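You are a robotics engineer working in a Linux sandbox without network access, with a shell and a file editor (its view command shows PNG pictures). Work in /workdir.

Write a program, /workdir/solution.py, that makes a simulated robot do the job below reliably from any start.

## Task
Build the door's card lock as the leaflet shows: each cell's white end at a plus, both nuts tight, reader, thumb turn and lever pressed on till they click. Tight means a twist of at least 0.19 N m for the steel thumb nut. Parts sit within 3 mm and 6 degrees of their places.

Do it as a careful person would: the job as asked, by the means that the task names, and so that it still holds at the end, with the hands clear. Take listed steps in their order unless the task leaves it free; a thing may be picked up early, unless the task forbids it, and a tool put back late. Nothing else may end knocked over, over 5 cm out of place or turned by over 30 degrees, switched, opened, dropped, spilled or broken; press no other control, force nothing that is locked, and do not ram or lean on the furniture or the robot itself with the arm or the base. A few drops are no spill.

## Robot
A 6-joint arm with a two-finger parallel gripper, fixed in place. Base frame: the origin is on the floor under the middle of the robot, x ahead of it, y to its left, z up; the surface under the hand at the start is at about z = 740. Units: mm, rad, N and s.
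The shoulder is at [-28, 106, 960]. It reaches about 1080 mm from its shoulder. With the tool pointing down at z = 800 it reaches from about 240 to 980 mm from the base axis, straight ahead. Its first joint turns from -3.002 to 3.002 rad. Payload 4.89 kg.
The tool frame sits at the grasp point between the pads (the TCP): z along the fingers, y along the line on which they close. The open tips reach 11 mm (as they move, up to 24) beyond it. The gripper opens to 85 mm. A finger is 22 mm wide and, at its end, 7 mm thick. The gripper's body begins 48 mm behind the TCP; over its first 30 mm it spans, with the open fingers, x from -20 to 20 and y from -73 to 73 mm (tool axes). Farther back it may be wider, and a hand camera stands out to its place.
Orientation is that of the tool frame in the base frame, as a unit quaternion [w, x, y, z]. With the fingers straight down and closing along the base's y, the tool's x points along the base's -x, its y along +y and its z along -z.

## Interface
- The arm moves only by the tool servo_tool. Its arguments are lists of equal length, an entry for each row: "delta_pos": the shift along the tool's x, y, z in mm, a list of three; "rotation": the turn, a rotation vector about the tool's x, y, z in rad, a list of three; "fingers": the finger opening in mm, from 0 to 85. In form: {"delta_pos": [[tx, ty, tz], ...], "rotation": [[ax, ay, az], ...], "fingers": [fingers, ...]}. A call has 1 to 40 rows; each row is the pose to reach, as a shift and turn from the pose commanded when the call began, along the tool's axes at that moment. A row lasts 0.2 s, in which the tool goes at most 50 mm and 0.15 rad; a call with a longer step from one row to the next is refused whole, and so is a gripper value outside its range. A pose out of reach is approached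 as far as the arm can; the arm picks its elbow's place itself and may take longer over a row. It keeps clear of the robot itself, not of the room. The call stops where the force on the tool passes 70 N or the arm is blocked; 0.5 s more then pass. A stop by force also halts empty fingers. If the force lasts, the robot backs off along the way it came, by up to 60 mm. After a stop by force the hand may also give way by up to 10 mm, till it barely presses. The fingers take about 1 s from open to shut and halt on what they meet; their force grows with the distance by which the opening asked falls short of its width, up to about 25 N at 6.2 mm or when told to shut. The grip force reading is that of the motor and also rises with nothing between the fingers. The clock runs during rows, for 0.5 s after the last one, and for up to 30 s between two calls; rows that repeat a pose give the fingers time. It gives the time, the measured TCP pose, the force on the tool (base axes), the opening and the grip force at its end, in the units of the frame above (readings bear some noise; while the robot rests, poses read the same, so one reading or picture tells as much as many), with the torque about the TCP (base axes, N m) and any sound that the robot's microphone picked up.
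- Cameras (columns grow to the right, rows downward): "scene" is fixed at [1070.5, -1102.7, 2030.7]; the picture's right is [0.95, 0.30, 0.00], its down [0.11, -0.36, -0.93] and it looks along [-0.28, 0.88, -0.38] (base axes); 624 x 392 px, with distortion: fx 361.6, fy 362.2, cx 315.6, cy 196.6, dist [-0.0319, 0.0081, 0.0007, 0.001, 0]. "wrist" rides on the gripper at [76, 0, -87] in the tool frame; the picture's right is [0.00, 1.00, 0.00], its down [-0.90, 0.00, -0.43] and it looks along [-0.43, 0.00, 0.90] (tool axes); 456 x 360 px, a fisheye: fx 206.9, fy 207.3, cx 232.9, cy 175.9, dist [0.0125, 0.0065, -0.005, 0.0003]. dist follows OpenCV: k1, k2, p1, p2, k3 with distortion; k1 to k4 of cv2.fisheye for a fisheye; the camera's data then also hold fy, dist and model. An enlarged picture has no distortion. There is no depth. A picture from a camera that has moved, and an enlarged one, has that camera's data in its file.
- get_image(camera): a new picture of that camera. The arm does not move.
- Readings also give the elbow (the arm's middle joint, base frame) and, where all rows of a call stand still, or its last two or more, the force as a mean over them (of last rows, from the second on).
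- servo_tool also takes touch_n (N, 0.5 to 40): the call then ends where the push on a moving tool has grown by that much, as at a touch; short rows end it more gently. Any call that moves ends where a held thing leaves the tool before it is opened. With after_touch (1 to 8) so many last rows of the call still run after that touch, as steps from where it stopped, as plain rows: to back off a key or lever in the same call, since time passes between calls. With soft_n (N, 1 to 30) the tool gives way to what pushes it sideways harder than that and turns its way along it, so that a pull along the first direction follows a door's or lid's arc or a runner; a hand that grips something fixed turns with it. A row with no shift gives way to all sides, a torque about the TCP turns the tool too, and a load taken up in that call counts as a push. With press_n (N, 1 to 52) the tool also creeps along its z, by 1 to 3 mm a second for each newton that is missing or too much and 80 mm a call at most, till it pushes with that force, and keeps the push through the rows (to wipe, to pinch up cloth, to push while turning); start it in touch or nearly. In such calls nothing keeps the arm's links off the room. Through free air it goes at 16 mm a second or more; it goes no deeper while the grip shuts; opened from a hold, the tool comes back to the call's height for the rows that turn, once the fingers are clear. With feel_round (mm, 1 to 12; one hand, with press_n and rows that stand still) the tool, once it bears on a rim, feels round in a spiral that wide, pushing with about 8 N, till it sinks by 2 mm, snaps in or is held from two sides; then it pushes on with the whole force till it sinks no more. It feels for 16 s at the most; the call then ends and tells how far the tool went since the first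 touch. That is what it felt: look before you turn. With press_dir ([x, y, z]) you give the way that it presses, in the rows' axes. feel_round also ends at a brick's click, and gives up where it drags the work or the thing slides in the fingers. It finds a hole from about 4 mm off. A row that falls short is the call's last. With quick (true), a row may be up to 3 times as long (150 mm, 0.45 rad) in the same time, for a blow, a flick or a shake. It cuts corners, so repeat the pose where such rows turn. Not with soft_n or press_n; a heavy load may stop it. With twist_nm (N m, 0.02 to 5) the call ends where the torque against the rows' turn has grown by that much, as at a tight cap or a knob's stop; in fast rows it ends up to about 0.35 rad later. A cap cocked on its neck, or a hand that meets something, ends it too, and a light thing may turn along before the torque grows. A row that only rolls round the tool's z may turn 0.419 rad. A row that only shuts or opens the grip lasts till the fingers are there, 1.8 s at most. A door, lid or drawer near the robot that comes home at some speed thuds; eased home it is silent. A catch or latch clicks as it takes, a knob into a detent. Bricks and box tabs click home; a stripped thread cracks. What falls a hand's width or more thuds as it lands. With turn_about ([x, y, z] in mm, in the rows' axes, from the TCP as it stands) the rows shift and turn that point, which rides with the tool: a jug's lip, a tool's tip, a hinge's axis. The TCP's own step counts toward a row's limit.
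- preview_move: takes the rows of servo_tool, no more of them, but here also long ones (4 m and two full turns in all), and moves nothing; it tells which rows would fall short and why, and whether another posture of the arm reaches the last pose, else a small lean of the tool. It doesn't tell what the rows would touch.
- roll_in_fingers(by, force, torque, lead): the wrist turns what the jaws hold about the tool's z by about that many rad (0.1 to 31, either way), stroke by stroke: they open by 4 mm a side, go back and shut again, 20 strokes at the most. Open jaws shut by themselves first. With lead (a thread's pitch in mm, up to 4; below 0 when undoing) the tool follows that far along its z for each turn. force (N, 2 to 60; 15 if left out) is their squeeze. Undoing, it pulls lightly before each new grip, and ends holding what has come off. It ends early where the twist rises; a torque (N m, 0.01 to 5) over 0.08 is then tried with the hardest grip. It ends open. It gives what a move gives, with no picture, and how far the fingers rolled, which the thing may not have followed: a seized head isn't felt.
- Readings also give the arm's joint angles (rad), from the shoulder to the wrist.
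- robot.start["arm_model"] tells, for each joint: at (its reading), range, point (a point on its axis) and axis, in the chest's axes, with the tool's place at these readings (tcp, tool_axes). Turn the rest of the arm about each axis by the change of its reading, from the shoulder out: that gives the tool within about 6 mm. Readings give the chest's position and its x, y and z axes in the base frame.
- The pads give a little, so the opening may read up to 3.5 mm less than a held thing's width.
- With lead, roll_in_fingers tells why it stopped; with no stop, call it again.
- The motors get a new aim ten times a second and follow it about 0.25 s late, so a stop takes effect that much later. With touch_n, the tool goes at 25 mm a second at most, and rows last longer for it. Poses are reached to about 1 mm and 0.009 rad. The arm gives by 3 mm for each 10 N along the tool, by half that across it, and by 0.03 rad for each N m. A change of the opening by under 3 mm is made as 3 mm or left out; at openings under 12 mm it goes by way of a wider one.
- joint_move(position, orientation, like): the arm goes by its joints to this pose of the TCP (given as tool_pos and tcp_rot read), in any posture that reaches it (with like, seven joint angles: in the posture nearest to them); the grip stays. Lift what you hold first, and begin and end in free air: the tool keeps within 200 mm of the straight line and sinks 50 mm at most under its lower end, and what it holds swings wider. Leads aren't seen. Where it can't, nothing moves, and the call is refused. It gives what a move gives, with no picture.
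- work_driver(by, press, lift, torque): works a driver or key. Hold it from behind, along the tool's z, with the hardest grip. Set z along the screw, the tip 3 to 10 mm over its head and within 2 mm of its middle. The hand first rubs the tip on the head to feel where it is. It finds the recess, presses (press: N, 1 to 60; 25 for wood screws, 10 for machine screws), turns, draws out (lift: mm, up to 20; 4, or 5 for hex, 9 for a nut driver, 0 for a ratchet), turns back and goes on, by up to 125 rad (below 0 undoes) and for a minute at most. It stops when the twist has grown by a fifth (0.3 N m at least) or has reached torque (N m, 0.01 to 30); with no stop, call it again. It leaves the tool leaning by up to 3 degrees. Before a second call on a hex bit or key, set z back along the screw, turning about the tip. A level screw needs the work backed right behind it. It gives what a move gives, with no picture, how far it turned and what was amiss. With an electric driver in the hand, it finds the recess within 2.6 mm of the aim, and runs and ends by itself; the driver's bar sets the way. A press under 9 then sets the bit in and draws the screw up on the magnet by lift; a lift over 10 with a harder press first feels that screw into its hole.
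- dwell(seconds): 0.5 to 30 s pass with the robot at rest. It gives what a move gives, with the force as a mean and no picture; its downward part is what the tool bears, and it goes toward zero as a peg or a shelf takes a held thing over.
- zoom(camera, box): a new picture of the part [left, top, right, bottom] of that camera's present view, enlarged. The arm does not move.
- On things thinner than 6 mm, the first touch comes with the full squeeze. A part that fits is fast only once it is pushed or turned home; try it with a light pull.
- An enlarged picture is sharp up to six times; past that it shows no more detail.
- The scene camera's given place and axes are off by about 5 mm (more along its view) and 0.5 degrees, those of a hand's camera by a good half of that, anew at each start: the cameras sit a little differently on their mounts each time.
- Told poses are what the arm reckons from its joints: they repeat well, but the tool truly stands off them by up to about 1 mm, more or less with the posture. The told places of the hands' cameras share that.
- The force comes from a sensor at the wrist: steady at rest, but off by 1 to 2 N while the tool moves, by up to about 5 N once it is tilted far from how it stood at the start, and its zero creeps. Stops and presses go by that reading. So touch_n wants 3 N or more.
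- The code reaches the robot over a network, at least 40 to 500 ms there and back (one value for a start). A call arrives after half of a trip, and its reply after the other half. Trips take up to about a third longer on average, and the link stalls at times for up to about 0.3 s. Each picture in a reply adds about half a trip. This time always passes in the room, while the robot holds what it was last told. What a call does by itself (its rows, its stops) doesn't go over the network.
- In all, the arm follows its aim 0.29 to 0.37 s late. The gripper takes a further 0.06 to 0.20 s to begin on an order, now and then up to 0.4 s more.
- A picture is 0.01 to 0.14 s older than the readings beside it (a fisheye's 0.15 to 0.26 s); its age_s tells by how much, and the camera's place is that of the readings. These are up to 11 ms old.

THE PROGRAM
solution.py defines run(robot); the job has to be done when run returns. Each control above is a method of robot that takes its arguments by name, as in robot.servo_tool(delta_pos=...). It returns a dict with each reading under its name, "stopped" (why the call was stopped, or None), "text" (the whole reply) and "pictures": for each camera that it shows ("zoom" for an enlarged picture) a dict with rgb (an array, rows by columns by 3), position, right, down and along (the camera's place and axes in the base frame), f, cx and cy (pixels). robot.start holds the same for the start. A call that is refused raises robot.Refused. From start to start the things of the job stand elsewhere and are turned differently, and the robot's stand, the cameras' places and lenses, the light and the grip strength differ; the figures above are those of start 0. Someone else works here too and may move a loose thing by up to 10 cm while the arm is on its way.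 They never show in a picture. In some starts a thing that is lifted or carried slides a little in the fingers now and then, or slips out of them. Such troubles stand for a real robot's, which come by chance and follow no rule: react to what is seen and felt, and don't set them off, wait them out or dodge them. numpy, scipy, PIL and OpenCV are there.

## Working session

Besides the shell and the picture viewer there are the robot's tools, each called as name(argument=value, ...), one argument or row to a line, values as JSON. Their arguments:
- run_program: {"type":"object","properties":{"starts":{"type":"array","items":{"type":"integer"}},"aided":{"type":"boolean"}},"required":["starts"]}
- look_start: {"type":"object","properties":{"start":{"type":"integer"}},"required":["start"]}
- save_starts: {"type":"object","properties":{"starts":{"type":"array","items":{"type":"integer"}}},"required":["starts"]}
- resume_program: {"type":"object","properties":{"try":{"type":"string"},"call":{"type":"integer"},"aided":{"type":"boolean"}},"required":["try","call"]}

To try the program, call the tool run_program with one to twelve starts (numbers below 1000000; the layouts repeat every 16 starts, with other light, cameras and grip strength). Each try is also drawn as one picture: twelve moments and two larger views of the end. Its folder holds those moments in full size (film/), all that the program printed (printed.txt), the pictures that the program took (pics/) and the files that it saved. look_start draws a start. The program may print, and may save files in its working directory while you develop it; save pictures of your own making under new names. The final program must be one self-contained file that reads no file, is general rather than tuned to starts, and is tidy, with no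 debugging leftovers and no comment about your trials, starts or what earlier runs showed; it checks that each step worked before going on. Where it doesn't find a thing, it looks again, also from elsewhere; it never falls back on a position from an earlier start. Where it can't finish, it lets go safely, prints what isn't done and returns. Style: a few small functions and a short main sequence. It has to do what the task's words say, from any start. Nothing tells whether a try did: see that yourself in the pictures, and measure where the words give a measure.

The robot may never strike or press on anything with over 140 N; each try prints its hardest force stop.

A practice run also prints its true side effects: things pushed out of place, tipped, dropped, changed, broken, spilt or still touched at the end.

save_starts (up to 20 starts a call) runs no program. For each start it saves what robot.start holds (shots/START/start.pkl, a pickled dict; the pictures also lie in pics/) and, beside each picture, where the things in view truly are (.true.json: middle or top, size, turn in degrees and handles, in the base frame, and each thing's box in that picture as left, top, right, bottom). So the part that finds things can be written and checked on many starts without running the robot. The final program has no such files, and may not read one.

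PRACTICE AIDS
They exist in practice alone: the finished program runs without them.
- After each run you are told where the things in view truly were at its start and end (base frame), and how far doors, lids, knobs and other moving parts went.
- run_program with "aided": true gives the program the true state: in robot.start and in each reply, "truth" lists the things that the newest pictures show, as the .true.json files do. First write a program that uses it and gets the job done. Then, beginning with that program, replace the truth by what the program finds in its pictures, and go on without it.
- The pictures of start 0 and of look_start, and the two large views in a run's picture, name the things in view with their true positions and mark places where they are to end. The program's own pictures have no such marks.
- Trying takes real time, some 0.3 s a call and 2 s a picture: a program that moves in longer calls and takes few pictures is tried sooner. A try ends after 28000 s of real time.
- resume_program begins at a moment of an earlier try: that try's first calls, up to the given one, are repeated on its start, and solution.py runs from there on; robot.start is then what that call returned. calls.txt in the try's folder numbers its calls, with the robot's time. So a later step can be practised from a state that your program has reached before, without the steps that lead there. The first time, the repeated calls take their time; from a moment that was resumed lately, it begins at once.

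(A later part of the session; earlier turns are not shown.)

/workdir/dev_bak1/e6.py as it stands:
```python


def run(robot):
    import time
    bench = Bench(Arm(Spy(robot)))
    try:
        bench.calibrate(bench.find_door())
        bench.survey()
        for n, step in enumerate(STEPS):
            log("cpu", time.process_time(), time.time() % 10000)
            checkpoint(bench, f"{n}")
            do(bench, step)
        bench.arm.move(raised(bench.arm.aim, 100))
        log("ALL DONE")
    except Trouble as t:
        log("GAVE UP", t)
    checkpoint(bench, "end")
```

```bash
cd /workdir; cat dev/p3.py; cat dev/p4.py
```

```text
# ---------------------------------------------------------------- the arm

def tip_reach(opening):
    """How far the fingertips stand beyond the TCP."""
    return np.interp(opening, [0, 14, 24, 32, 42, 56, 66, 75, 85], [24.3, 24.6, 24.3, 23.6, 22.4, 19.9, 17.7, 14.9, 11.1])


def hand_boxes(opening):
    """The fingers and the gripper's body as boxes (x size, y size, y middle, z from, z to) in the tool frame."""
    tip = tip_reach(opening)
    layers = [(22, 7.5, 0, 5), (22, 15, 5, 36), (30, 34, 36, 60)]
    knuckles = np.interp(opening, [0, 23, 50, 85], [126, 132, 136, 146])
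    return [(wide, thick, side * (opening + thick) / 2, tip - top, tip - low)
            for wide, thick, low, top in layers for side in (1, -1)] + [(42, knuckles, 0, -78, -48)]


@lru_cache
def hand_points(opening, fine):
    """Points all over the fingers, the gripper, its camera and the wrist, in the tool frame."""
    boxes = [(0, *box, fine * (1 + k // 2)) for k, box in enumerate(hand_boxes(opening))]
    boxes += [(82, 40, 34, 0, -118, -75, 14), (0, 130, 18, 0, -125, -95, 14), (-40, 36, 46, 0, -122, -74, 14),
              (0, 84, 50, 0, -250, -83, 25), (0, 50, 84, 0, -250, -78, 25)]
    return np.vstack([list(product(*(np.linspace(low, high, int((high - low) / step) + 2) for low, high in
                                     ((x - a / 2, x + a / 2), (y - b / 2, y + b / 2), (z0, z1)))))
                      for x, a, b, y, z0, z1, step in boxes])


@lru_cache
def hand_shape(opening):
    return joined(body(a + 1, b + 1, 0, z0, z1 + 0.5, at=(0, y), step=99).bulk() for a, b, y, z0, z1 in hand_boxes(opening))


class Arm:
    """Moves the tool to poses in the base frame and takes pictures."""
    AXIS, SHOULDER, SIDEWAYS, WRIST, TOOL, STRETCH, ROLL = np.array([60.0, 0, 0]), 960, 134, 100, 242, 806, 2.9

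    def __init__(self, robot):
        self.robot, self.state, self.opening = robot, robot.start, 85.0
        self.lens = robot.start["pictures"]["wrist"]
        self.mount = inv(self.tool) @ told_camera(self.lens)
        self.mount_error, self.aim, self.clicked = np.eye(4), self.tool, False

    @property
    def tool(self):
        return pose(*self.state["tool_pos"], Rotation.from_quat(np.roll(self.state["tcp_rot"], -1)).as_rotvec())

    def posture(self, tool):
        """The first joint's angle, the wrist's roll, and the middles of the wrist's first joint and the forearm's end."""
        wrist = tool[:3, 3] - self.TOOL * tool[:3, 2] - self.AXIS
        swing = np.arctan2(wrist[1], wrist[0]) - np.arcsin(self.SIDEWAYS / max(norm(wrist[:2]), self.SIDEWAYS))
        sideways = np.array([-np.sin(swing), np.cos(swing), 0])
        outward = unit(np.cross(tool[:3, 2], sideways))
        roll = np.arctan2(outward @ tool[:3, 1], -outward @ tool[:3, 0])
        return swing, roll, self.AXIS + wrist - self.WRIST * outward - np.outer([0, self.SIDEWAYS], sideways)

    def reaches(self, tool):
        _, roll, joints = self.posture(tool)
        return abs(roll) < self.ROLL and 200 < norm(joints[1] - self.AXIS - self.SHOULDER * UP) < self.STRETCH

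    def call(self, control, **arguments):
        """Runs a control that moves the robot; tells why it stopped, if it did."""
        try:
            self.state = getattr(self.robot, control)(**arguments)
        except self.robot.Refused as refusal:
            raise Trouble(f"a move was refused: {refusal}")
        self.aim = self.tool
        for sound in " ".join(line for line in self.state["text"].splitlines() if line.startswith("heard")).split():
            self.clicked = "snap" in sound or self.clicked and "pop" not in sound
        return self.state["stopped"]

    def servo(self, poses, **options):
        """Runs rows through these poses. `aim` follows the commanded pose, which the tool reaches only roughly."""
        steps = [inv(self.aim) @ T for T in poses]
        stopped = self.call("servo_tool", delta_pos=[T[:3, 3].tolist() for T in steps],
                            rotation=[turn_of(T).tolist() for T in steps], fingers=[self.opening] * len(steps), **options)
        shift, turn = poses[-1][:3, 3] - self.tool[:3, 3], turn_of(poses[-1] @ inv(self.tool))
        log("      resid", shift, 1000 * turn, bool(self.state["stopped"]), options)
        if "press_n" not in options:
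            shift, turn = (np.where(np.abs(d) < 2 * most, d.clip(-most, most), 0) for d, most in ((shift, 0.7), (turn, 0.006)))
            self.aim = pose(*self.tool[:3, 3] + shift, turn_of(pose(turn=turn) @ self.tool))
        return stopped

    def line(self, start, goal, speed):
        """Poses from start to goal, easing in and out; the wrist rolls the way that keeps it off its stops."""
        (yaw0, lean0), (yaw1, lean1) = yaw_and_lean(start), yaw_and_lean(goal)
        (swing0, roll0, _), (swing1, roll1, _) = self.posture(start), self.posture(goal)
        rough = wrap(swing1 - swing0) - (roll1 - roll0)
        turn = rough + wrap(yaw1 - yaw0 - rough)
        shift = goal[:3, 3] - start[:3, 3]
        count = int(1.3 * max(norm(shift), 340 * (abs(turn) + norm(lean1 - lean0))) / speed) + 1
        times = np.arange(1, count + 1) / count
        return [tool_pose(start[:3, 3] + t * shift, yaw0 + t * turn, lean0 + t * (lean1 - lean0))
                for t in times - 0.25 * np.sin(2 * PI * times) / (2 * PI)]

    def move(self, *goals, speed=48):
        rows, start = [], self.aim
        for goal in goals:
            rows, start = rows + self.line(start, goal, speed), goal
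        while rows:
            count = 20 if len(rows) > 38 or norm(turn_of(inv(self.tool) @ rows[min(20, len(rows) - 1)])) > 1.2 else 38
            part, rows = rows[:count], rows[count:]
            stopped = self.servo(part + part[-1:] * (1 if rows else 2))
            if not stopped and 3 < norm(part[-1][:3, 3] - self.tool[:3, 3]) < 25:
                stopped = self.servo(part[-1:] * 3)
            if stopped or norm(part[-1][:3, 3] - self.tool[:3, 3]) > 8:
                raise Trouble(stopped or "the arm cannot get there")

    def look(self, point=None, size=0):
        """A picture of `size` mm round a point, or of all that the hand camera sees."""
        mount = self.mount @ self.mount_error
        if point is None:
            picture = self.robot.get_image(camera="wrist")["pictures"]["wrist"]
        else:
            local = apply(inv(self.tool @ mount), [point])
            half = np.clip(self.lens["f"] * np.arctan(size / 2 / norm(local)), 20, 110)
            middle = np.clip(lens_pixels(self.lens, local)[0], half, np.subtract(self.lens["rgb"].shape[1::-1], half))
            picture = self.robot.zoom(camera="wrist", box=[*(middle - half).tolist(), *(middle + half).tolist()])["pictures"]["zoom"]
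        tool = pose(*self.state["tool_pos"], turn_of(told_camera(picture) @ inv(self.mount)))
        return View(picture, tool, tool @ mount, hand_shape(round(self.state["grip_width"])).moved(tool))

    def viewpoints(self, point, distance, yaw=None):
        """Poses from which the camera looks down on a point, the handiest first."""
        outward = unit((point - self.AXIS) * [1, 1, 0])
        wish = yaw_and_lean(self.tool)[0] if yaw is None else yaw
        ways = sorted(product(np.arange(0, 1.01, 0.1), np.arange(-PI, PI, PI / 8)), key=lambda c: 8 * c[0] + abs(c[1]))
        tools = (tool_pose(point, wish + turn, lean * np.cross(outward, UP)) @ pose(*-self.mount[:3, 3] - distance * UP)
                 for lean, turn in ways)
        return filter(self.reaches, tools)

    def viewpoint(self, point, distance, yaw=None):
        for tool in self.viewpoints(point, distance, yaw):
            return tool
        raise Trouble("there is no place to look from")

    def settle(self, goal, point):
        """Goes to a pose; as the arm aims in whole millimetres, steps on till a point of the tool is nearest its place."""
        self.move(goal, speed=10)
        for _ in range(3):
            steps = np.round(0.88 * (apply(goal, point) - apply(self.tool, point)) * [1, 1, 0])
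            if steps.any():
                self.servo([pose(*steps) @ self.aim] * 3)

    def wiggle(self):
        """Leans lightly on what was touched and shifts to and fro by a millimetre, so that a part finds its hole."""
        star = [(0, 0), (1, 0), (0, 1), (-1, 0), (0, -1), (1, 0), (1, 1), (0, 0), (-1, 1), (0, 1),
                (0, 0), (-1, 0), (-1, -1), (0, 0), (1, -1), (0, -1), (0, 0)]
        self.servo([pose(x, y, -1) @ self.aim for x, y in star for _ in range(2)])

    def grip(self, opening):
        self.opening = float(opening)
        self.servo([self.aim] * 3)
        return self.state["grip_width"]

    def feel(self, shift, force, step=3.0):
        """Shifts the tool until it touches something; tells whether it did."""
        count = min(int(norm(shift) / step) + 1, 39)
        rows = [pose(*shift * (k + 1) / count) @ self.aim for k in range(count)]
        return bool(self.servo(rows + rows[-1:], touch_n=force))


# ---------------------------------------------------------------- the bench

@dataclass(eq=False)
class Thing:
    kind: Kind
    pose: np.ndarray = None
    fitted: object = None  # the step that put it on the door
    astray: bool = False   # it may lie anywhere and any way up

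    @property
    def middle(self):
        return apply(self.pose, self.kind.middle)


def nearest_views(views, point):
    return sorted(views, key=lambda view: norm(view.pixels(apply(inv(view.camera), [point])) / view.rgb.shape[1::-1] - 0.5))


def whiter_ahead(T, views):
    """By how much a cell at T looks whiter at its x end, and greener at the other."""
    along, total = np.array([(x, y, 7) for x in (-21, -18, -15, 15, 18, 21) for y in (-2, 2)]), 0
    for view in views:
        local = apply(inv(view.camera) @ T, along)
        if view.shows(local).all() and not view.cover.hides(apply(T, along), view.camera[:3, 3]).any():
            red, green, _ = np.log(view.rgb[tuple(np.int32(view.pixels(local).round()).T[::-1])] + 12).T
            total += (red - green) @ np.sign(along[:, 0]) / 6
    return total


class Bench:
    """Knows where the door and the parts are."""
    STOCK = {COVER: 1, READER: 1, HOLDER: 1, REST: 1, LEVER: 1, CASSETTE: 1, BOARD: 1, MOTOR: 1, BUSH: 1, NUT: 2, TURN: 1, CELL: 4}
    SIZE = (1040, 660)

    def __init__(self, arm):
        self.arm, self.things, self.door, self.wood = arm, [], None, None
        self.held, self.in_hand = None, None
        self.places, self.snags = [], []  # where parts lay at first; tool poses at which a grip went wrong

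    @property
    def table(self):
        return self.door.pose[2, 3] - DOOR.stand

    def solids(self, point, within, *but):
        return joined(t.kind.shape.bulk().moved(t.pose) for t in self.things
                      if t not in but and norm(t.middle - point) < t.kind.radius + within)

    def known(self, but):
        return [t for t in self.things if t is not but and not t.astray]

    def level(self, point, height):
        """A frame with the door's axes, at a height over the table."""
        return pose(*point[:2], self.table + height) @ spin(heading(self.door.pose))

    def guesses(self, thing, views, frame, size, count):
        """Fits of an upright thing, the best first, where nothing else is known to lie."""
        found, kind = [], thing.kind
        for score, guess in candidates(kind, views, frame, size, self.wood, count):
            near = nearest_views(views, apply(guess, kind.middle))
            for way in (0, PI) if kind is COVER else (0,):
                best = self.refit(thing, guess @ spin(way), near[:1 + (kind.radius > 60)])
                if not self.taken(thing, best.pose):
                    found.append((score + best.sure, best))
        return [best for _, best in sorted(found, key=lambda f: -f[0])]

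    def taken(self, thing, T):
        """Whether something else fills that place."""
        column = apply(T, thing.kind.middle) + np.outer(np.arange(0, 30, 5), UP)
        return any(t.kind.shape.distance(apply(inv(t.pose), column)) < 0
                   for t in self.known(thing) if t.kind is not (RACK if thing.kind.stand else REST))

    def refit(self, thing, guess, views):
        """Fits a thing near a guess: flat where it stands upright with room round it, else at any height and tilt."""
        kind = thing.kind
        if kind is CELL and whiter_ahead(guess, views) < -0.17:
            guess = guess @ tipped(CELL.middle, (0, 0, PI))
        around = self.solids(apply(guess, kind.middle), kind.radius + 60, thing)
        foot = apply(guess, kind.points) * [1, 1, 0] + (self.table + 2) * UP
        upright = guess[2, 2] > 0.998 and abs(guess[2, 3] - self.table - kind.stand) < 2
        if upright and (kind.stand or around.distance(foot) > -0.5):
            guess = pose(*guess[:2, 3], self.table + kind.stand) @ spin(heading(guess))
            slack = (5, 5, 0.3, 0.006, 0.006, 0.15)
        else:
            slack = (5, 5, 3, 0.002 if kind is CELL else 0.1, 0.1, 0.15)
        return fit(kind.shape + around.moved(inv(guess)), guess, views, slack, np.clip(kind.radius / 6, 3, 12))

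    def find_door(self):
        arm = self.arm
        bearing = np.arctan2(*(arm.tool[:3, 3] - arm.AXIS)[1::-1])
        views = []
        for swing in 0.7 * np.array([0, -1, 0, 1, 2, 1, 0, -1, -2, -3]):
            ahead = pose(*arm.AXIS) @ spin(bearing + swing) @ pose(620, 0, TABLE + DOOR.stand)
            arm.move(arm.viewpoint(ahead[:3, 3], 400, bearing + swing))
            views.append(arm.look())
            self.wood = wood_colour(views)
            for score, guess in candidates(DOOR, views[-1:], ahead, (700, 1000), self.wood, 2):
                if score < 0.45 and len(views) < 4:
                    break
                arm.move(arm.viewpoint(guess[:3, 3], 400))
                close = [arm.look(guess[:3, 3], 440)]
                guess = candidates(DOOR, close, guess, (120, 120), self.wood, 1)[0][1]
                best = max(fit(DOOR.shape, guess @ spin(way), close, (8, 8, 6, 0.005, 0.005, 0.05), 12) for way in (0, PI))
                log("door", swing, score, best.support, best.pose[:3, 3])
                if best.support > 0.6:
                    self.door = Thing(DOOR, pose(*best.pose[:3, 3]) @ spin(heading(best.pose)), True)
                    self.things.append(self.door)
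                    return close
        raise Trouble("the door was not found")

    def calibrate(self, views):
        """Feels the height of the door's plate, then finds how the camera truly sits from views of the door."""
        arm, door = self.arm, self.door.pose
        facing = heading(door) + PI / 2
        spot = apply(door, [(LEVER_AT + TURN_AT) / 2, 0, tip_reach(0)])
        arm.opening = 0
        arm.move(tool_pose(spot + 100 * UP, facing), tool_pose(spot + 20 * UP, facing))
        if not arm.feel(-45 * UP, 4):
            raise Trouble("the door's plate was not felt")
        door[2, 3] = arm.tool[2, 3] - tip_reach(0)
        arm.opening = 60
        arm.move(raised(arm.aim, 70))
        for u, distance, turn in ((110, 190, 0), (40, 190, 1.6), (0, 360, 1.6), (0, 360, -1.6), (-40, 190, -1.6), (-100, 190, 0)):
            arm.move(arm.viewpoint(apply(door, [u, 0, 0]), distance, facing + turn))
            views.append(arm.look(apply(door, [u, 0, 0]), 0.8 * distance))
        best = fit(DOOR.shape, door, views, (6, 6, 0.05, 0.001, 0.001, 0.02), 14, (3, 3, 6, 0.005, 0.005, 0.005))
        log("calib", best.support, best.pose[:3, 3], turn_of(best.pose), best.mount[:3, 3], 1000 * turn_of(best.mount))
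        if best.support < 0.7:
            raise Trouble("the pictures of the door do not agree")
        self.door.pose, arm.mount_error = best.pose, best.mount

    def overview(self):
        facing = heading(self.door.pose) + PI / 2
        views = []
        for u, v in ((-390, -190), (-390, 100), (-150, 100), (90, 100), (330, 100), (330, -190), (90, -190), (-150, -190)):
            point = apply(self.door.pose, [u, v, -DOOR.stand])
            self.travel(self.arm.viewpoint(point, 430, facing))
            views.append(self.arm.look(point, 350))
        return views

    def survey(self):
        """Finds the leaflet and all the parts."""
        middle, views = self.door.pose[:3, 3], self.overview()
        behind = self.level(apply(self.door.pose, [0, 160 + LEAFLET.middle[1], 0]), 0)
        self.things += [Thing(LEAFLET, f.pose) for f in self.guesses(Thing(LEAFLET), views, behind, (400, 180), 3)[:1]]
        self.things.append(Thing(NEIGHBOURS, self.level(middle, 0)))
        for kind, number in self.STOCK.items():
            found = self.guesses(Thing(kind), views, self.level(middle, kind.stand), self.SIZE, 2 * number + 5)
            for _ in range(number):
                thing = Thing(kind, self.door.pose, astray=True)
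                found = [f for f in found if not self.taken(thing, f.pose)]
                if found:
                    log("survey", kind.name, found[0].sure, apply(inv(self.door.pose), found[0].pose[:3, 3]))
                    thing = Thing(kind, found[0].pose, astray=found.pop(0).sure < 0.4)
                self.things.append(thing)
            if kind is LEVER:
                self.locate(thing)
                rack = thing.pose @ pose(-ON_RACK[LEVER], 0, -LEVER.stand)
                self.things += [Thing(RACK, rack)] + [Thing(k, rack @ pose(ON_RACK[k], 0, k.stand)) for k in (LONG, SHORT)]
        self.places = [t.middle for t in self.known(None) if t.kind in self.STOCK]

    def loose(self, kind):
        return [t for t in self.things if t.kind is kind and not t.fitted]

    def free_places(self, thing):
        """Poses for a thing on the table, between the places where things lay: within easy reach, with room all round."""
        spots = [(a + b) / 2 for a, b in product(self.places, repeat=2) if a[0] <= b[0]]
        spots = [spot for spot in spots if 380 < norm((spot - self.arm.AXIS)[:2]) < 780]
        foot = np.vstack([thing.kind.points, thing.kind.points / 2]) * [1, 1, 0] + 2 * UP
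        ranked = []
        for spot in spots:
            around = self.solids(spot, thing.kind.radius + 50, thing)
            for way in range(4):
                T = self.level(spot, 0) @ spin(way * PI / 2)
                gap = around.distance(apply(T, foot))
                if gap > 12:
                    ranked.append((norm(spot - thing.middle) - 12 * min(gap, 50), T))
        ranked.sort(key=lambda r: r[0])
        return [T @ spin(turn) for _, T in ranked[:24] for turn in ((0, PI / 4) if thing.kind.radius < 50 else (0,))]

    def ground(self, points, margin):
        """The height of whatever lies under each point, grown by a margin."""
        feet, heights = points * [1, 1, 0] + self.table * UP, np.full(len(points), float(margin))
        for t in self.things:
            near = np.flatnonzero(norm((points - t.middle)[:, :2], axis=1) < t.kind.radius + 2 * margin)
            if t is not self.held:
                heights[near] = np.maximum(heights[near], t.kind.shape.escape(apply(inv(t.pose), feet[near]), t.pose[2, :3], margin))
        return self.table + heights

    def in_the_open(self, point):
        return self.ground(point[None], 0)[0] < self.table + 130 and 300 < norm((point - self.arm.AXIS)[:2]) < 1120

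    def route(self, *goals):
        """Poses that lead over the goals and clear everything; what the hand holds is kept low."""
        arm, path = self.arm, [self.arm.aim]
        points, pace, floor = hand_points(round(max(arm.opening, arm.state["grip_width"])), 7), 3, 45
        if self.held:
            points, pace, floor = np.vstack([points, apply(self.in_hand, self.held.kind.points)]), 2, 18
        for goal in goals:
            path += arm.line(path[-1], goal, 12)
        swept = np.vstack([apply(T, points) for T in path])
        lifts = (np.maximum(self.ground(swept, 12), self.table + floor) - swept[:, 2]).reshape(len(path), -1).max(1)
        heights = [T[2, 3] + (lift if self.held else max(lift, 0)) for T, lift in zip(path, lifts)]
        stops = [0, *range(0, len(path), pace), len(path) - 1, len(path) - 1]
        return [raised(path[k], max(heights[max(0, k - pace):k + pace + 1]) - path[k][2, 3]) for k in stops]

    def travel(self, goal):
        """Goes up, over and down; a part is taken round the front of the door where that keeps it lower."""
        routes = [self.route(goal)]
        if self.held:
            across = apply(inv(self.door.pose) @ goal @ self.in_hand, self.held.kind.middle)[1]
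            front = pose(*-(across + 70 + self.held.kind.radius) * self.door.pose[:3, 1]) @ goal
            routes += [self.route(front, goal)] if abs(across) < 60 and self.arm.reaches(front) else []
            routes.sort(key=lambda route: sum(((T @ self.in_hand)[2, 3] - self.table) ** 2 for T in route))
        self.arm.move(*routes[0], goal, speed=32 if self.held else 48)

    def look_down(self, point, distance, size, yaw=None, aside=0):
        """Takes a picture of a point from above, or from as near to that as there is room."""
        points, homeward = hand_points(self.arm.opening, 12), unit(self.arm.AXIS - point * [1, 1, 0])
        for retreat in (0, 50, 100, 160):
            for tool in self.arm.viewpoints(point + aside + retreat * homeward, distance, yaw):
                if self.solids(tool[:3, 3], 230).distance(apply(tool, points)) > 15:
                    self.travel(tool)
                    return self.arm.look(point, size)
        raise Trouble("there is no room to look from")

    def inspect(self, thing):
        """Looks closely at the place where a thing stood upright; gives the picture if it is still there."""
        kind, middle = thing.kind, thing.middle
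        views = [self.look_down(middle, max(260 + self.table - middle[2], 2 * kind.radius), 2 * kind.radius + 60)]
        best = self.refit(thing, thing.pose, views)
        log("inspect", kind.name, best.sure, best.support, (inv(thing.pose) @ best.pose)[:3, 3])
        if best.sure < 0.7:
            frame = self.level(middle, thing.pose[2, 3] - self.table)
            best = max([best] + self.guesses(thing, views, frame, (50, 50), 3)[:1])
            log("   again", best.sure, best.support, (inv(thing.pose) @ best.pose)[:3, 3])
        if best.sure > 0.55:
            thing.pose = best.pose
            return views

    def rate(self, thing, guess, views, depth):
        """Fits a thing freely. It is less sure as it sinks towards `depth` into the table or other things."""
        kind, centred = thing.kind, guess @ pose(*thing.kind.middle)
        around = self.solids(centred[:3, 3], kind.radius + 60, thing)
        shape = kind.shape.moved(pose(*-kind.middle)) + around.moved(inv(centred))
        best = fit(shape, centred, views, (5, 5, 5, 0.2, 0.2, 0.2), np.clip(kind.radius / 4, 5, 12))
        best.pose = plainest(kind, best.pose @ pose(*-kind.middle))
        points = apply(best.pose, kind.points)
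        sunk = max(self.table - points[:, 2].min(), -around.distance(points))
        best.sure *= np.clip((depth - sunk) / 5, 0, 1)
        if kind is CELL:
            best.sure *= min(1, abs(whiter_ahead(best.pose, views)) / 0.2 / len(views))
        return best

    def hunches(self, thing, views, point, size, heights, count):
        """For each way that a thing may lie, its likeliest poses as (score, pose); known things are left aside."""
        for view in views:
            view.ignore(t for t in self.known(thing) if t.kind is not NEIGHBOURS and (thing.kind, t.kind) != (CELL, HOLDER))
        for lie, in_lie in lies_of(thing.kind):
            found = [c for height in heights for c in candidates(lie, views, self.level(point, height), size, self.wood, count)]
            yield from ((score, T @ in_lie) for score, T in sorted(found, key=lambda c: -c[0])[:count + 1])

    def leads(self, thing, views, point, size):
        """The places that are most worth a close look for a thing."""
        found, places = [], []
        for score, guess in self.hunches(thing, views, point, size, (0, DOOR.stand), 3 + len(views) // 2):
            best = self.rate(thing, guess, nearest_views(views, apply(guess, thing.kind.middle))[:1], 25)
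            found.append((score + best.sure, apply(best.pose, thing.kind.middle)))
        for merit, place in sorted(found, key=lambda f: -f[0]):
            if merit > 0.8 and self.in_the_open(place) and all(norm((place - other)[:2]) > 30 for other in places):
                places.append(place)
        log("leads", [apply(inv(self.door.pose), p).round() for p in places[:5]])
        return places[:5]

    def examine(self, thing, point, leeway=30):
        """Looks from three sides for a thing that lies near a point, any way up; gives the pictures if it is there."""
        kind, turn = thing.kind, CHANCE.uniform(0, PI)
        views = [self.look_down(point, max(270, 2 * kind.radius), 2 * kind.radius + 80, aside=apply(spin(turn + way), [65, 0, 0]))
                 for way in (0, 2.1, 4.2)]

        def merit(found):
            return (found.sure - 0.33) * len(kind.shape.seen_from((inv(found.pose) @ views[0].camera)[:3, 3]))

        guesses = [T for _, T in self.hunches(thing, views, point, (80, 80), range(0, 80, 10), 2)] + [thing.pose]
        best = max((self.rate(thing, guess, views, 9) for guess in guesses), key=merit)
        for over in (OVER, (0, PI, 0), (0, 0, PI)):
            best = max(best, self.rate(thing, best.pose @ tipped(kind.middle, over), views, 9), key=merit)
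        for _ in range(12):
            if 0.25 < best.sure < 0.75:
                shake = pose(z=CHANCE.normal(2, 4)) @ tipped(apply(best.pose, kind.middle), CHANCE.normal(0, (0.25, 0.25, 0.03)))
                best = max(best, self.rate(thing, shake @ best.pose, views, 9), key=merit)
        log("examine", kind.name, best.sure, apply(best.pose, kind.middle), "door", apply(inv(self.door.pose) @ best.pose, kind.middle), "tilt", np.degrees(np.arccos(best.pose[2, 2].clip(-1, 1))))
        if best.sure > 0.45:
            thing.pose, thing.astray = self.refit(thing, best.pose, views).pose, False
            return views if norm((thing.middle - point)[:2]) < leeway else self.examine(thing, thing.middle, 2 * leeway)

    def locate(self, thing):
        """Finds a loose thing: where it was, round that place, or anywhere on the bench. Gives pictures of it."""
        def places():
            if thing.astray:
                yield place
            yield from self.leads(thing, [self.look_down(place, 420, 350)], place, (330, 330))[:3]
            yield from self.leads(thing, self.overview(), self.door.pose[:3, 3], self.SIZE)

        place = thing.middle
        views = not thing.astray and self.inspect(thing)
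        views = views or next(filter(None, (self.examine(thing, lead) for lead in places())), None)
        if not views:
            for other in self.things:
                other.astray |= other.kind in self.STOCK and not other.fitted
            raise Lost(f"the {thing.kind.name} was not found")
        return views
```

```bash
cd /workdir; cat dev/p5.py
```

```text
# ---------------------------------------------------------------- picking

STEEPEST = 1.1  # the most that the hand leans


@dataclass
class Grasp:
    cost: float
    tool: np.ndarray  # the tool's pose in the thing's frame
    width: float
    rest: np.ndarray  # the thing's pose, as it is let go, in the frame of its seat
    gape: float = 0   # how much wider the thing is between the pads before it swings into line


def closings(kind, direction):
    """The hand pointing down and closing along a direction of a thing, in all the ways round that are alike."""
    ways = np.lcm(kind.symmetry, 2)
    return [spin(2 * PI * way / ways) @ pose(turn=direction) @ DOWN for way in range(ways)]


@lru_cache
def fitting_grasps(kind):
    """The ways to hold a kind of thing from above."""
    grasps = []
    for rank, (direction, width, tips, side) in enumerate(kind.grips):
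        for hand, lean, higher in product(closings(kind, direction), (0, 0.12, -0.12, 0.24, -0.24), (0, 1.5)):
            corner = side - 7 * lean / 0.24
            tool = (pose(z=tips + higher + (11 - abs(corner)) * abs(np.sin(lean))) @ hand
                    @ pose(turn=(0, lean, 0)) @ pose(-corner, 0, -tip_reach(width)))
            cost = 0.3 * rank + 10 * abs(lean) + 4 * (higher + max(0, tips - kind.grips[0][2]))
            grasps.append(Grasp(cost, tool, width, np.eye(4)))
    return grasps


def resting(kind, tool, width):
    """The most upright pose in which a hand can put a thing on the table; from there it tips into its seat."""
    axis = unit(np.cross(UP, tool[:3, 2]) + 1e-6 * tool[:3, 1])
    for tilt in np.arange(max(0, lean_of(tool) - STEEPEST + 0.01), PI, 0.1):
        T = pose(turn=tilt * axis)
        pivot = kind.points[apply(T, kind.points)[:, 2].argmin()]
        T = pose(*pivot * [1, 1, 0] - apply(T, pivot)) @ T
        if apply(T @ tool, hand_points(width + 5, 12))[:, 2].min() > 0:
            break
    return T


def pinching_grasps(thing, to_table, skew=0):
    """The ways to take a thing from any side that it shows; those that let it be put down upright are cheapest.

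    With a skew the hand stands turned by that much, and the thing swings into line as the fingers shut.
    """
    kind, grasps = thing.kind, []
    for direction, width, point in kind.pinches:
        gape = round(width / np.cos(skew) - width + 30 * abs(np.tan(skew)))
        for hand, lean in product(closings(kind, direction), np.arange(-PI, PI, PI / 24)) if width + gape < 80 else ():
            hand = pose(*point, skew * thing.pose[2, :3]) @ hand @ pose(turn=(0, lean, 0))
            for bite, corner in product((1.5, 3, 7), (0, 8.5, -8.5)) if handy(thing.pose @ hand) else ():
                tool = hand @ pose(corner, 0, bite - tip_reach(width))
                rest = resting(kind, tool, width) if to_table else np.eye(4)
                cost = 12 * norm(turn_of(rest)) + 3 * lean_of(thing.pose @ tool) + 2 * lean_of(rest @ tool)
                grasps.append(Grasp(cost + abs(corner) / 6 + 6 / bite + abs(skew) * width / 4, tool, width, rest, gape))
    return grasps


def handy(tool):
    return lean_of(tool) < STEEPEST and abs(tool[2, 1]) < 0.6


def way_out(tool):
    """The steepest way along the pads."""
    return unit(UP - tool[2, 1] * tool[:3, 1])


def room(bench, thing, T, grasp):
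    """How far the hand, shut or slightly open, stays from all else when the thing is at T; -1 where it cannot be."""
    arm, tool, hand = bench.arm, T @ grasp.tool, hand_points(grasp.width + grasp.gape + 5, 3)
    if not (handy(tool) and arm.reaches(tool) and arm.reaches(raised(tool, 100))):
        return -1
    points, joints = apply(tool, np.vstack([hand, hand_points(grasp.width, 3)])), arm.posture(tool)[2]
    if points[:, 2].min() < bench.table + 0.4 or (bench.ground(joints, 60) > joints[:, 2]).any():
        return -1
    if thing.kind.shape.escape(apply(grasp.tool, hand), way_out(tool) @ T[:3, :3]).any():
        return -1
    return bench.solids(tool[:3, 3], 220, thing).distance(points)


def unseen(bench, thing, tool):
    """The share of a thing that others hide from the camera as the hand comes down on it."""
    eye = (raised(tool, 25) @ bench.arm.mount)[:3, 3]
    return bench.solids(thing.middle, 80, thing).hides(apply(thing.pose, thing.kind.points), eye).mean()


def choose_grasp(bench, thing, grasps, seats):
    """The best grasp that has room both where the thing lies and at one of the seats, and that seat."""
    least, best = np.inf, None
    for grasp in sorted(grasps, key=lambda g: g.cost):
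        if grasp.cost + 1 > least:
            break
        tool, here = thing.pose @ grasp.tool, room(bench, thing, thing.pose, grasp)
        if here < 0.5:
            continue
        snags = sum(norm((tool - other) * [15, 15, 15, 1]) < 5 for other in bench.snags)
        picking = grasp.cost + max(0, 6 - here) + 4 * unseen(bench, thing, tool) + 10 * snags
        for seat in seats if picking < least else ():
            rolls = [abs(bench.arm.posture(T)[1]) for T in (tool, seat @ grasp.rest @ grasp.tool)]
            cost = picking + 0.1 * sum(rolls) + max(0, max(rolls) - 2.5)
            if cost < least:
                there = room(bench, thing, raised(seat @ grasp.rest, 4.5), grasp)
                if there > 1.2 and cost + 3 * max(0, 2.4 - there) < least:
                    least, best = cost + 3 * max(0, 2.4 - there), (grasp, seat)
    return best


def grip(bench, thing, grasp, views):
    """Comes down on a thing, looks at it once more on the way, and grips it."""
    arm, kind, goal = bench.arm, thing.kind, thing.pose @ grasp.tool
    arm.opening = min(85, round(grasp.width + grasp.gape + np.clip(2 + 2 * room(bench, thing, thing.pose, grasp), 5, 9)))
    depth = apply(thing.pose, kind.points)[:, 2].max() - apply(goal, hand_points(arm.opening, 12))[:, 2].min()
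    way = way_out(goal) / way_out(goal)[2]
    log("grasp", inv(grasp.tool)[:3, 3], "width", grasp.width, "lean", lean_of(goal), "then", lean_of(grasp.rest @ grasp.tool), "rest", norm(turn_of(grasp.rest)), "cost", grasp.cost, "open", arm.opening)
    bench.travel(pose(*(depth + 15) * way) @ goal)
    view = arm.look(thing.middle, 2 * kind.radius + 25)
    T = bench.refit(thing, thing.pose, views + [view]).pose
    seen = fit(kind.shape + bench.solids(thing.middle, 80, thing).moved(inv(T)), T, [view], (0.3,) * 3 + (0.003,) * 3, 0)
    log("pregrasp", kind.name, seen.support, (inv(thing.pose) @ T)[:3, 3], "z", T[2, 3] - bench.table, "tilt", np.degrees(np.arccos(T[2, 2].clip(-1, 1))))
    if seen.support < 0.4 * (1 - unseen(bench, thing, goal)):
        raise Trouble(f"the {kind.name} is not where it was")
    thing.pose, goal = T, T @ grasp.tool
    goal = raised(goal, max(0, bench.table + 0.4 - apply(goal, hand_points(grasp.width, 12))[:, 2].min()))
    bench.snags.append(goal)
    arm.move(pose(*(depth + 7) * way) @ goal)
    if arm.feel(goal[:3, 3] - arm.aim[:3, 3], 5) and arm.tool[2, 3] > goal[2, 3] + 1.5:
        raise Trouble(f"the fingers met something beside the {kind.name}")
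    width = arm.grip(0)
    log("   grip", width, grasp.width, arm.state["force"], (inv(goal) @ arm.tool)[:3, 3])
    if not max(2, grasp.width - 8) < width < grasp.width + grasp.gape + 2:
        raise Trouble(f"the {kind.name} is not in the fingers")
    bench.snags.pop()
    bench.held, bench.in_hand = thing, inv(arm.tool) @ T
    bench.in_hand[1, 3] = inv(grasp.tool)[1, 3]


def check_hold(bench):
    """Measures how the held thing sits in the fingers; gives the picture."""
    arm, kind = bench.arm, bench.held.kind
    middle = apply(arm.tool @ bench.in_hand, kind.middle)
    view = arm.look(middle, 2 * kind.radius + 30)
    shape = kind.shape.moved(bench.in_hand) + bench.solids(middle, 80, bench.held).moved(inv(view.tool))
    best = fit(shape, view.tool, [view], (0.3, 0.5, 0.2, 0.01, 0.005, 0.03), 2)
    log("   hold", best.support, (inv(view.tool) @ best.pose)[:3, 3], np.degrees(turn_of(inv(view.tool) @ best.pose)), arm.state["grip_width"])
    if best.support < 0.6 or norm(best.pose[:3, 3] - view.tool[:3, 3]) > 1:
        slid = fit(shape, view.tool, [view], (3, 0.5, 3, 0.03, 0.1, 0.05), 5)
        log("   slid?", slid.support, (inv(view.tool) @ slid.pose)[:3, 3], np.degrees(turn_of(inv(view.tool) @ slid.pose)))
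        if slid.support > best.support + 0.2:
            best = slid
    if best.support < 0.3:
        raise Trouble(f"the {kind.name} is not seen in the fingers")
    bench.in_hand = inv(view.tool) @ best.pose @ bench.in_hand
    return view


# ---------------------------------------------------------------- placing

@dataclass(eq=False)
class Step:
    kind: Kind
    at: np.ndarray        # the seat in the host's frame
    entry: float          # how far over its seat the part first meets its place
    rest: float           # how far over its seat it may be let go
    finish: callable = None
    host: Kind = DOOR
    nudges: tuple = ()    # for parts that tip or wedge when the hand feels round: shifts to try in turn instead


def drift(bench, view, hidden_by, host=DOOR):
    """The small shift that takes the host, or the door with all that is on it, to where a picture shows it."""
    door = bench.door.pose
    lock = joined([(t.kind.shape if host in (DOOR, t.kind) else t.kind.shape.bulk()).moved(t.pose)
                   for t in bench.things if t.fitted] + [hidden_by.bulk()]).moved(inv(door))
    best = fit(lock, door, [view], (1, 1, 0.4, 0.001, 0.001, 0.003), 2)
    log("   drift", best.support, (inv(door) @ best.pose)[:3, 3], np.degrees(turn_of(inv(door) @ best.pose)[2]))
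    return best.pose @ inv(door) if best.support > 0.4 else np.eye(4)


def height_over(kind, T, seat):
    """How far the highest side of a thing stands over its seat."""
    return (apply(T, kind.points) - apply(seat, kind.points))[:, 2].max()


def sits(thing, seat, height):
    """Whether a thing is at its seat and no more than a height over it."""
    miss = inv(seat) @ thing.pose
    turned = thing.kind.symmetry < 12 and abs(heading(miss)) > 0.09
    return norm(miss[:2, 3]) < 2.5 and not turned and height_over(thing.kind, thing.pose, seat) < height


def lift(bench):
    """Draws the held thing straight up, clear of where it stood."""
    bench.arm.move(max(raised(bench.arm.aim, 20), bench.route()[0], key=lambda T: T[2, 3]), speed=15)


def insert(bench, step, seat):
    """Lowers the held thing into its seat, aiming by the camera and feeling for the hole where it is stopped."""
    arm, kind = bench.arm, step.kind

    def aim():
        view = check_hold(bench)
        return drift(bench, view, kind.shape.moved(view.tool @ bench.in_hand), step.host) @ seat

    def gap():
        log.miss(inv(goal) @ arm.tool @ bench.in_hand, arm)
        return (arm.tool @ bench.in_hand)[2, 3] - goal[2, 3]

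    lift(bench)
    check_hold(bench)
    bench.travel(raised(seat, step.entry + 10) @ inv(bench.in_hand))
    goal = aim()
    for attempt, nudge in enumerate(step.nudges or [(0, 0)] * 5):
        arm.settle(raised(goal @ pose(*nudge), step.entry + 3) @ inv(bench.in_hand), bench.in_hand[:3, 3])
        stopped_at = np.inf
        while True:
            arm.feel(-(gap() + 1) * UP, 4, 1.5)
            if not step.rest < gap() < stopped_at - 1.5:
                break
            stopped_at = gap()
            if attempt and not step.nudges:
                log("   feel round")
                arm.servo([arm.aim] * 3, press_n=9, feel_round=2.5, press_dir=(-arm.tool[2, :3]).tolist())
            else:
                log("   wiggle")
                arm.wiggle()
        goal = aim()
        log("   height", height_over(kind, arm.tool @ bench.in_hand, goal))
        if height_over(kind, arm.tool @ bench.in_hand, goal) < step.rest + 0.8:
            return
        arm.move(raised(arm.aim, step.entry + 3 - gap()), speed=10)
    raise Trouble(f"the {kind.name} does not go into its place")


def release(bench):
    arm, thing = bench.arm, bench.held
    thing.pose, bench.held = arm.tool @ bench.in_hand, None
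    arm.grip(arm.state["grip_width"] + 6)
    arm.move(raised(arm.aim, 45), speed=25)


def seated(bench, thing, seat, view=None):
    """Looks whether a thing sits in its seat; in doubt, also from the sides."""
    arm, kind = bench.arm, thing.kind
    middle, size = apply(seat, kind.middle), 2 * kind.radius + 60
    around = bench.solids(middle, 100, thing).moved(inv(seat))
    views = []
    for way in (None, 0.5, 2.6, 4.7):
        if way:
            view = bench.look_down(middle, max(190, size), size, aside=apply(spin(heading(seat) + way), [90, 0, 0]))
        view = view or arm.look(middle, size)
        view.camera = inv(drift(bench, view, kind.shape.moved(seat))) @ view.camera
        views.append(view)
        slack = (1, 1, 2, 0.002 if kind is CELL else 0.05, 0.05, 0.05)
        best = max(fit(kind.shape + around, seat @ spin(yaw), views, slack, 3) for yaw in ((0, 0.17, -0.17) if kind is NUT else (0,)))
        miss = inv(seat) @ best.pose
        thing.pose, thing.astray = best.pose, best.support < 0.45 or kind is CELL and whiter_ahead(seat, views) < 0.2
        log("   verify", kind.name, best.support, miss[:3, 3], np.degrees(turn_of(miss)), height_over(kind, thing.pose, seat), whiter_ahead(seat, views) if kind is CELL else "")
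        if not thing.astray and sits(thing, seat, 1.5 + 0.1 * len(views) + kind.radius / 200):
            thing.pose = seat @ pose(*miss[:2, 3]) @ spin(heading(miss))
            return True
    print(f"{kind.name}: it does not sit in its place")
    log("TROUBLE not seated", kind.name, "call", bench.arm.robot.calls)
    return False
```

```bash
cd /workdir; cat dev/p6.py dev/p9.py dev/e6.py; cat dev/mk.sh dev/sum.sh
```

```text
def set_down(bench, grasp, seat):
    """Puts the held thing on the table."""
    arm, thing = bench.arm, bench.held
    lift(bench)
    bench.travel(raised(seat @ grasp.rest, 10) @ grasp.tool)
    arm.feel(-15 * UP, 4, 1.5)
    release(bench)
    thing.pose, thing.astray = seat, True


def tighten(bench, nut):
    """Screws a nut down its stud until the twist at the wrist is well over what counts as tight."""
    arm = bench.arm
    tool = tool_pose(nut.pose[:3, 3] + (4 + tip_reach(26)) * UP, yaw_and_lean(arm.tool)[0])
    arm.opening, stopped = 38.0, None
    bench.travel(raised(tool, 15))
    arm.settle(tool, (0, 0, 0))
    for _ in range(6):
        stopped = arm.call("roll_in_fingers", by=31, force=15, torque=NUT_TWIST, lead=1)
        log("   rolled", (tool - arm.tool)[:3, 3], arm.state["text"].split("fingers rolled")[-1].replace("\n", " "))
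        if stopped or tool[2, 3] - arm.tool[2, 3] > 8:
            break
    arm.grip(40)
    arm.move(raised(arm.aim, 45), speed=25)
    if "torque asked" not in (stopped or ""):
        raise Trouble("the nut does not come tight")


def press_home(bench, thing):
    """Presses on a part's top with the shut fingertips, ever harder, until it clicks."""
    arm = bench.arm
    if not arm.clicked:
        top = apply(thing.pose, [0, 0, thing.kind.height]) + tip_reach(0) * UP
        arm.grip(0)
        bench.travel(tool_pose(top + 8 * UP, yaw_and_lean(arm.tool)[0]))
        arm.feel(-12 * UP, 4, 1.5)
        for force in (14, 22, 30, 36):
            if not arm.clicked:
                arm.feel(-(force / 3 + 5) * UP, force, 0.7)
                log("   pressed", force, arm.clicked, arm.tool[2, 3] - top[2], arm.state["force"])
        arm.move(raised(arm.aim, 40), speed=25)
        arm.grip(70)
    if not arm.clicked:
        raise Trouble(f"the {thing.kind.name} does not click")


# ---------------------------------------------------------------- the job

NUT_TWIST = 0.3
INSIDE = [
    Step(LONG, pose(LEVER_AT, 0, -30), 30, 5),
    Step(SHORT, pose(TURN_AT, 0, -30), 30, 5),
    Step(MOTOR, pose(MOTOR_AT, 0, -6.8), 7, 3),
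    Step(CASSETTE, pose(LEVER_AT), 45, 5),
    Step(HOLDER, pose(HOLDER_AT, 0, -6.8), 7, 4.5, nudges=((0, 0), (0, 0), (0.5, 0.3), (-0.5, -0.3))),
    Step(BOARD, pose(BOARD_AT, 0, 3.2), 8, 3),
    *[Step(CELL, pose(u, 0, 3.1) @ spin(side * PI / 2), 7, 4.5, host=HOLDER, nudges=((0.4, 0), (0.4, 0), (1.3, 0), (-0.5, 0)))
      for u, side in zip(SLOTS, PLUS_SIDE)],
]
OUTSIDE = [
    Step(COVER, pose(z=-10), 29, 4),
    *[Step(NUT, pose(u, 0, 19), 13, 9, tighten) for u in STUDS],
    Step(BUSH, pose(LEVER_AT, 0, 19), 26, 5),
    Step(READER, pose(HOLDER_AT, 0, 16), 3, 2.1, press_home),
    Step(TURN, pose(TURN_AT, 0, 19), 13, 4, press_home),
    Step(LEVER, pose(LEVER_AT, 0, 27), 18, 4, press_home),
]


def seats_of(bench, step):
    host = next(t for t in bench.things if t.kind is step.host)
    return [host.pose @ step.at @ spin(2 * PI * k / step.kind.symmetry) for k in range(step.kind.symmetry)]


def grasp_to_fit(bench, thing, seats):
    """A grasp and a seat for a part as it lies, if there are any. Tall parts can be fitted with a leaning hand."""
    choice = choose_grasp(bench, thing, fitting_grasps(thing.kind), seats)
    return choice or thing.kind.stand and choose_grasp(bench, thing, pinching_grasps(thing, False), seats)


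def grasp_to_shift(bench, thing):
    places = bench.free_places(thing)
    choices = (choose_grasp(bench, thing, pinching_grasps(thing, True, skew), places) for skew in (0, 0.18, -0.18, 0.33, -0.33))
    return next(filter(None, choices), None)


def handiest(bench, step):
    """The loose part of a step's kind that is easiest to take."""
    def cost(thing):
        choice = grasp_to_fit(bench, thing, seats_of(bench, step))
        return choice[0].cost if choice else 1e3
    things = bench.loose(step.kind)
    return min(things, key=cost) if len(things) > 1 else things[0]


def shift(bench, thing, views):
    """Moves a part that lies awkwardly to a free place, and turns it upright as far as the hand can."""
    choice = grasp_to_shift(bench, thing)
    if not choice:
        raise Trouble(f"there is no way to take the {thing.kind.name}")
    log("SHIFT", thing.kind.name, apply(inv(bench.door.pose), choice[1][:3, 3]))
    grip(bench, thing, choice[0], views)
    set_down(bench, *choice)


def advance(bench, step, thing):
    """Does what a part needs next, as it is found: shifts it, or fits it. Tells whether it then sits in its place."""
    views, seats = bench.locate(thing), seats_of(bench, step)
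    seat = next((seat for seat in seats if sits(thing, seat, step.rest)), None)
    if seat is not None and not step.finish and seated(bench, thing, seat):
        return True
    if seat is None or not step.finish:
        choice = grasp_to_fit(bench, thing, seats)
        if not choice:
            shift(bench, thing, views)
            return False
        grasp, seat = choice
        grip(bench, thing, grasp, views)
        bench.arm.clicked = False
        insert(bench, step, seat)
        release(bench)
    if step.finish:
        step.finish(bench, thing)
    return seated(bench, thing, seat)


def clear_hand(bench):
    """After trouble: puts down what the hand still holds, opens it and lifts it clear."""
    arm, thing = bench.arm, bench.held
    if thing and arm.grip(0) > 2:
        tool, width = inv(bench.in_hand), round(arm.state["grip_width"])
        grasp = Grasp(0, tool, width, resting(thing.kind, tool, width))
        try:
            for seat in bench.free_places(thing):
                if room(bench, thing, raised(seat @ grasp.rest, 4.5), grasp) > 2:
                    return set_down(bench, grasp, seat)
        except Trouble as trouble:
            print(trouble)
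        if arm.grip(0) > 2:
            arm.feel(-110 * UP, 4)
    if thing:
        thing.pose, bench.held = bench.level(apply(arm.tool @ bench.in_hand, thing.kind.middle), 0), None
    arm.grip(min(85, max(arm.opening, arm.state["grip_width"] + 6)))
    arm.move(raised(arm.aim, 45), speed=25)


def do(bench, step):
    """Fits one part, looking and trying again after trouble."""
    thing, searches, troubled = handiest(bench, step), 0, False
    bench.arm.clicked = False
    for _ in range(14):
        try:
            if troubled:
                clear_hand(bench)
            troubled = False
            if advance(bench, step, thing):
                thing.fitted = step
                return log.after_step(bench, step)
        except Trouble as trouble:
            print(f"{step.kind.name}: {trouble}")
            log("TROUBLE", trouble, "call", bench.arm.robot.calls)
            log.after_trouble(bench, thing, trouble)
            thing.astray, troubled, searches = True, True, searches + isinstance(trouble, Lost)
        if searches == 3:
            break
    raise Trouble(f"the {step.kind.name} could not be fitted")


def undone(bench, steps):
    return [step for step in steps if not any(t.fitted is step for t in bench.things)]


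def audit(bench, steps):
    """Looks again at the parts of these steps; one that has left its seat counts as loose again."""
    door = bench.door.pose
    views = [bench.look_down(apply(door, [u, 0, 0]), 190, 150, aside=-70 * door[:3, 1]) for u in (HOLDER_AT, 0, TURN_AT - 25)]
    for thing in [t for t in bench.things if t.fitted in steps]:
        seat = min(seats_of(bench, thing.fitted), key=lambda seat: norm(seat - thing.pose))
        if not seated(bench, thing, seat, nearest_views(views, thing.middle)[0]):
            thing.fitted = None


def build(bench):
    """Fits the inner parts, makes sure of them before the cover hides them, and fits the outer parts."""
    for _ in range(3):
        for step in undone(bench, INSIDE):
            do(bench, step)
        audit(bench, INSIDE)
        if not undone(bench, INSIDE):
            break
    else:
        raise Trouble("the inner parts do not stay in their places")
    for step in undone(bench, OUTSIDE):
        do(bench, step)


def withdraw(bench):
    """Leaves the hand empty, open and well over the work."""
    try:
        if bench.held:
            clear_hand(bench)
        bench.arm.grip(min(85, max(bench.arm.opening, bench.arm.state["grip_width"] + 6)))
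        bench.arm.move(raised(bench.arm.aim, 80), speed=25)
    except Trouble as trouble:
        print(trouble)


def run(robot):
    bench = Bench(Arm(robot))
    try:
        bench.calibrate(bench.find_door())
        bench.survey()
        build(bench)
    except Trouble as trouble:
        print(f"Stopped: {trouble}.")
    withdraw(bench)
    missing = [step.kind.name for step in undone(bench, INSIDE + OUTSIDE)]
    print(f"Not fitted: {', '.join(missing)}." if missing else "The lock is built.")


def log(*a):
    np.set_printoptions(precision=2, suppress=True, linewidth=200)
    open("log.txt", "a").write(" ".join(f"{x:.2f}" if isinstance(x, (float, np.floating)) else str(x) for x in a) + "\n")


class Spy:
    def __init__(self, robot, calls=0):
        self.robot, self.start, self.calls, self.Refused, self.truth = robot, robot.start, calls, robot.Refused, {}

    def __getattr__(self, name):
        def call(**k):
            self.calls += 1
            if _time.process_time() > 1800 or self.calls > 900:
                log("GAVE UP: dev time limit")
                raise DevAbort()
            r = getattr(self.robot, name)(**k)
            if r.get("truth"):
                self.truth = r["truth"]
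            t = r["text"]
            extra = [l for l in t.split("\n") if not l.startswith(("clock", "tool_pos", "tcp_rot", "force", "ft_torque", "grip_", "joint", "elbow", "chest", "mean force"))]
            open("texts.txt", "a").write(f"{self.calls} {name} {[(a, b) for a, b in k.items() if a not in ('delta_pos', 'rotation', 'fingers', 'box')]} {r.get('tool_pos')} {r.get('force')} {r.get('ft_torque')} {r.get('grip_width')} {' | '.join(l for l in extra if not l.startswith('joints allow'))[:500] if name not in ('zoom', 'get_image') else ''}\n")
            return r
        return call


def checkpoint(bench, name, **more):
    import pickle
    arm = bench.arm
    spy = arm.robot
    K = {id(v): k for k, v in globals().items() if isinstance(v, Kind)}
    pickle.dump(dict(calls=spy.calls, state={k: v for k, v in arm.state.items() if k != "pictures"}, lens=arm.lens, mount=arm.mount, mount_error=arm.mount_error, opening=arm.opening, wood=bench.wood,
                     things=[(K[id(t.kind)], t.pose, ("step", STEPS.index(t.fitted)) if t.fitted in STEPS else t.fitted, t.astray) for t in bench.things], held=bench.things.index(bench.held) if bench.held else None,
                     in_hand=bench.in_hand, more=more, aim=arm.aim, places=bench.places), open(f"cp_{name}.pkl", "wb"))
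    log("CHECKPOINT", name, "call", spy.calls)


def restore(robot, path):
    import pickle
    d = pickle.load(open(path, "rb"))
    arm = Arm.__new__(Arm)
    arm.robot, arm.state, arm.lens, arm.mount, arm.mount_error, arm.opening = Spy(robot, d["calls"]), d["state"], d["lens"], d["mount"], d["mount_error"], d["opening"]
    if "tool_pos" in robot.start:
        arm.state = robot.start
    arm.aim, arm.clicked = d.get("aim", arm.tool), False
    bench = Bench(arm)
    bench.places = d.get("places", [])
    bench.wood, bench.things = d["wood"], [Thing(globals()[k], T, f, a is True) for k, T, f, a in d["things"]]
    bench.door, bench.in_hand = bench.things[0], d["in_hand"]
    for t in bench.things[1:]:
        if isinstance(t.fitted, tuple):
            t.fitted = STEPS[t.fitted[1]]
        elif t.fitted:
            t.fitted = min((s for s in STEPS if s.kind is t.kind), key=lambda s: norm(seats_of(bench, s)[0][:3, 3] - t.pose[:3, 3]))
    if not any(t.kind is NEIGHBOURS for t in bench.things):
        bench.things.append(Thing(NEIGHBOURS, bench.level(bench.door.pose[:3, 3], 0)))
    bench.held = None if d["held"] is None else bench.things[d["held"]]
    return bench, d["more"]


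def after_trouble(bench, thing, trouble):
    checkpoint(bench, f"trouble{bench.arm.robot.calls}")
    log("   truth", [(apply(inv(bench.door.pose), t["centre"]).round().tolist(), round(t["yaw"] - np.degrees(heading(bench.door.pose))), t["tilt"]) for t in bench.arm.robot.truth or [] if thing.kind.name.split()[-1] in t["name"] and "holder" not in t["name"].replace(thing.kind.name, "") and "rest" not in t["name"]])


def after_step(bench, step):
    seat = seats_of(bench, step)[0]
    mid = apply(seat, step.kind.middle)
    near = [t for t in bench.arm.robot.truth or [] if step.kind.name.split()[-1] in t["name"] and "holder" not in t["name"].replace(step.kind.name, "") and "rest" not in t["name"]]
    if near:
        t = min(near, key=lambda t: norm(np.subtract(t["centre"], mid)))
        log("TRUTH", step.kind.name, (np.subtract(t["centre"], mid) @ bench.door.pose[:3, :3]).round(1), "yaw", round(np.degrees(wrap(np.radians(t["yaw"]) - heading(seat)))), "tilt", t["tilt"])
    log("cpu", _time.process_time(), _time.time() % 10000)
    checkpoint(bench, f"{STEPS.index(step) + 1}")


class DevAbort(Exception):
    pass


import time as _time
STEPS = INSIDE + OUTSIDE
def _miss(T, arm, last=[None]):
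    if last[0] != arm.state["clock"]:
        log("   miss", T[:3, 3], np.degrees(turn_of(T)), arm.state["force"], arm.state["clock"])
    last[0] = arm.state["clock"]


log.after_trouble, log.after_step, log.miss = after_trouble, after_step, _miss
import time as _time
T0 = _time.time()


class DevAbort(Exception):
    pass


def finish(bench):
    try:
        build(bench) if undone(bench, INSIDE) else [do(bench, step) for step in undone(bench, OUTSIDE)]
        log("ALL DONE", bench.arm.state["clock"], bench.arm.robot.calls)
    except Trouble as t:
        log("GAVE UP", t)
    withdraw(bench)
    checkpoint(bench, "end")


def run(robot):
    bench = Bench(Arm(Spy(robot)))
    bench.calibrate(bench.find_door())
    bench.survey()
    checkpoint(bench, "0")
    finish(bench)
#!/bin/bash
cd /workdir; cat dev/p[0-9].py > dev/lock.py; cat dev/lock.py $1 > solution.py
#!/bin/bash
# sum.sh run-prefix
cd /workdir
for d in runs/$1*; do echo "== $d"; grep -E "TROUBLE|SHIFT|GAVE|ALL DONE|   truth" $d/log.txt | sed 's/; the commanded pose is now the measured one//; s/\.0\b//g; s/stopped in row [0-9]*: the held thing left the tool/SLIP/' | awk '/   truth/{printf " %s", substr($0,4,110); next} {printf "\n%s", $0}' | cut -c1-200 | head -${2:-14}; echo; grep TRUTH $d/log.txt | python -c "
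import sys,re
o=[]
for l in sys.stdin:
    m=re.match(r'TRUTH (.*) \[(.*)\] yaw (\S+) tilt (\S+)',l)
    if not m: continue
    d=[float(x) for x in m[2].split()]; y=float(m[3]); n=m[1]
    sym={'cell':360,'lever':360,'lock cover':360,'thumb nut':1,'nylon bush':1,'long spindle':90,'short spindle':90,'spring cassette':90}.get(n,180)
    y=(y+sym/2)%sym-sym/2
    if max(map(abs,d))>1.6 or abs(y)>3 or (float(m[4])>1 and n!='cell'): o.append(f'{n} {d} yaw {y} tilt {m[4]}')
print('   off:',' | '.join(o))"; echo "   feel $(grep -c "feel round" $d/log.txt) wiggle $(grep -c wiggle $d/log.txt)"; done
```

```bash
cd /workdir; dev/mk.sh dev/e6.py; python -c "import ast;ast.parse(open('solution.py').read())"
```

```text
(no output)
```

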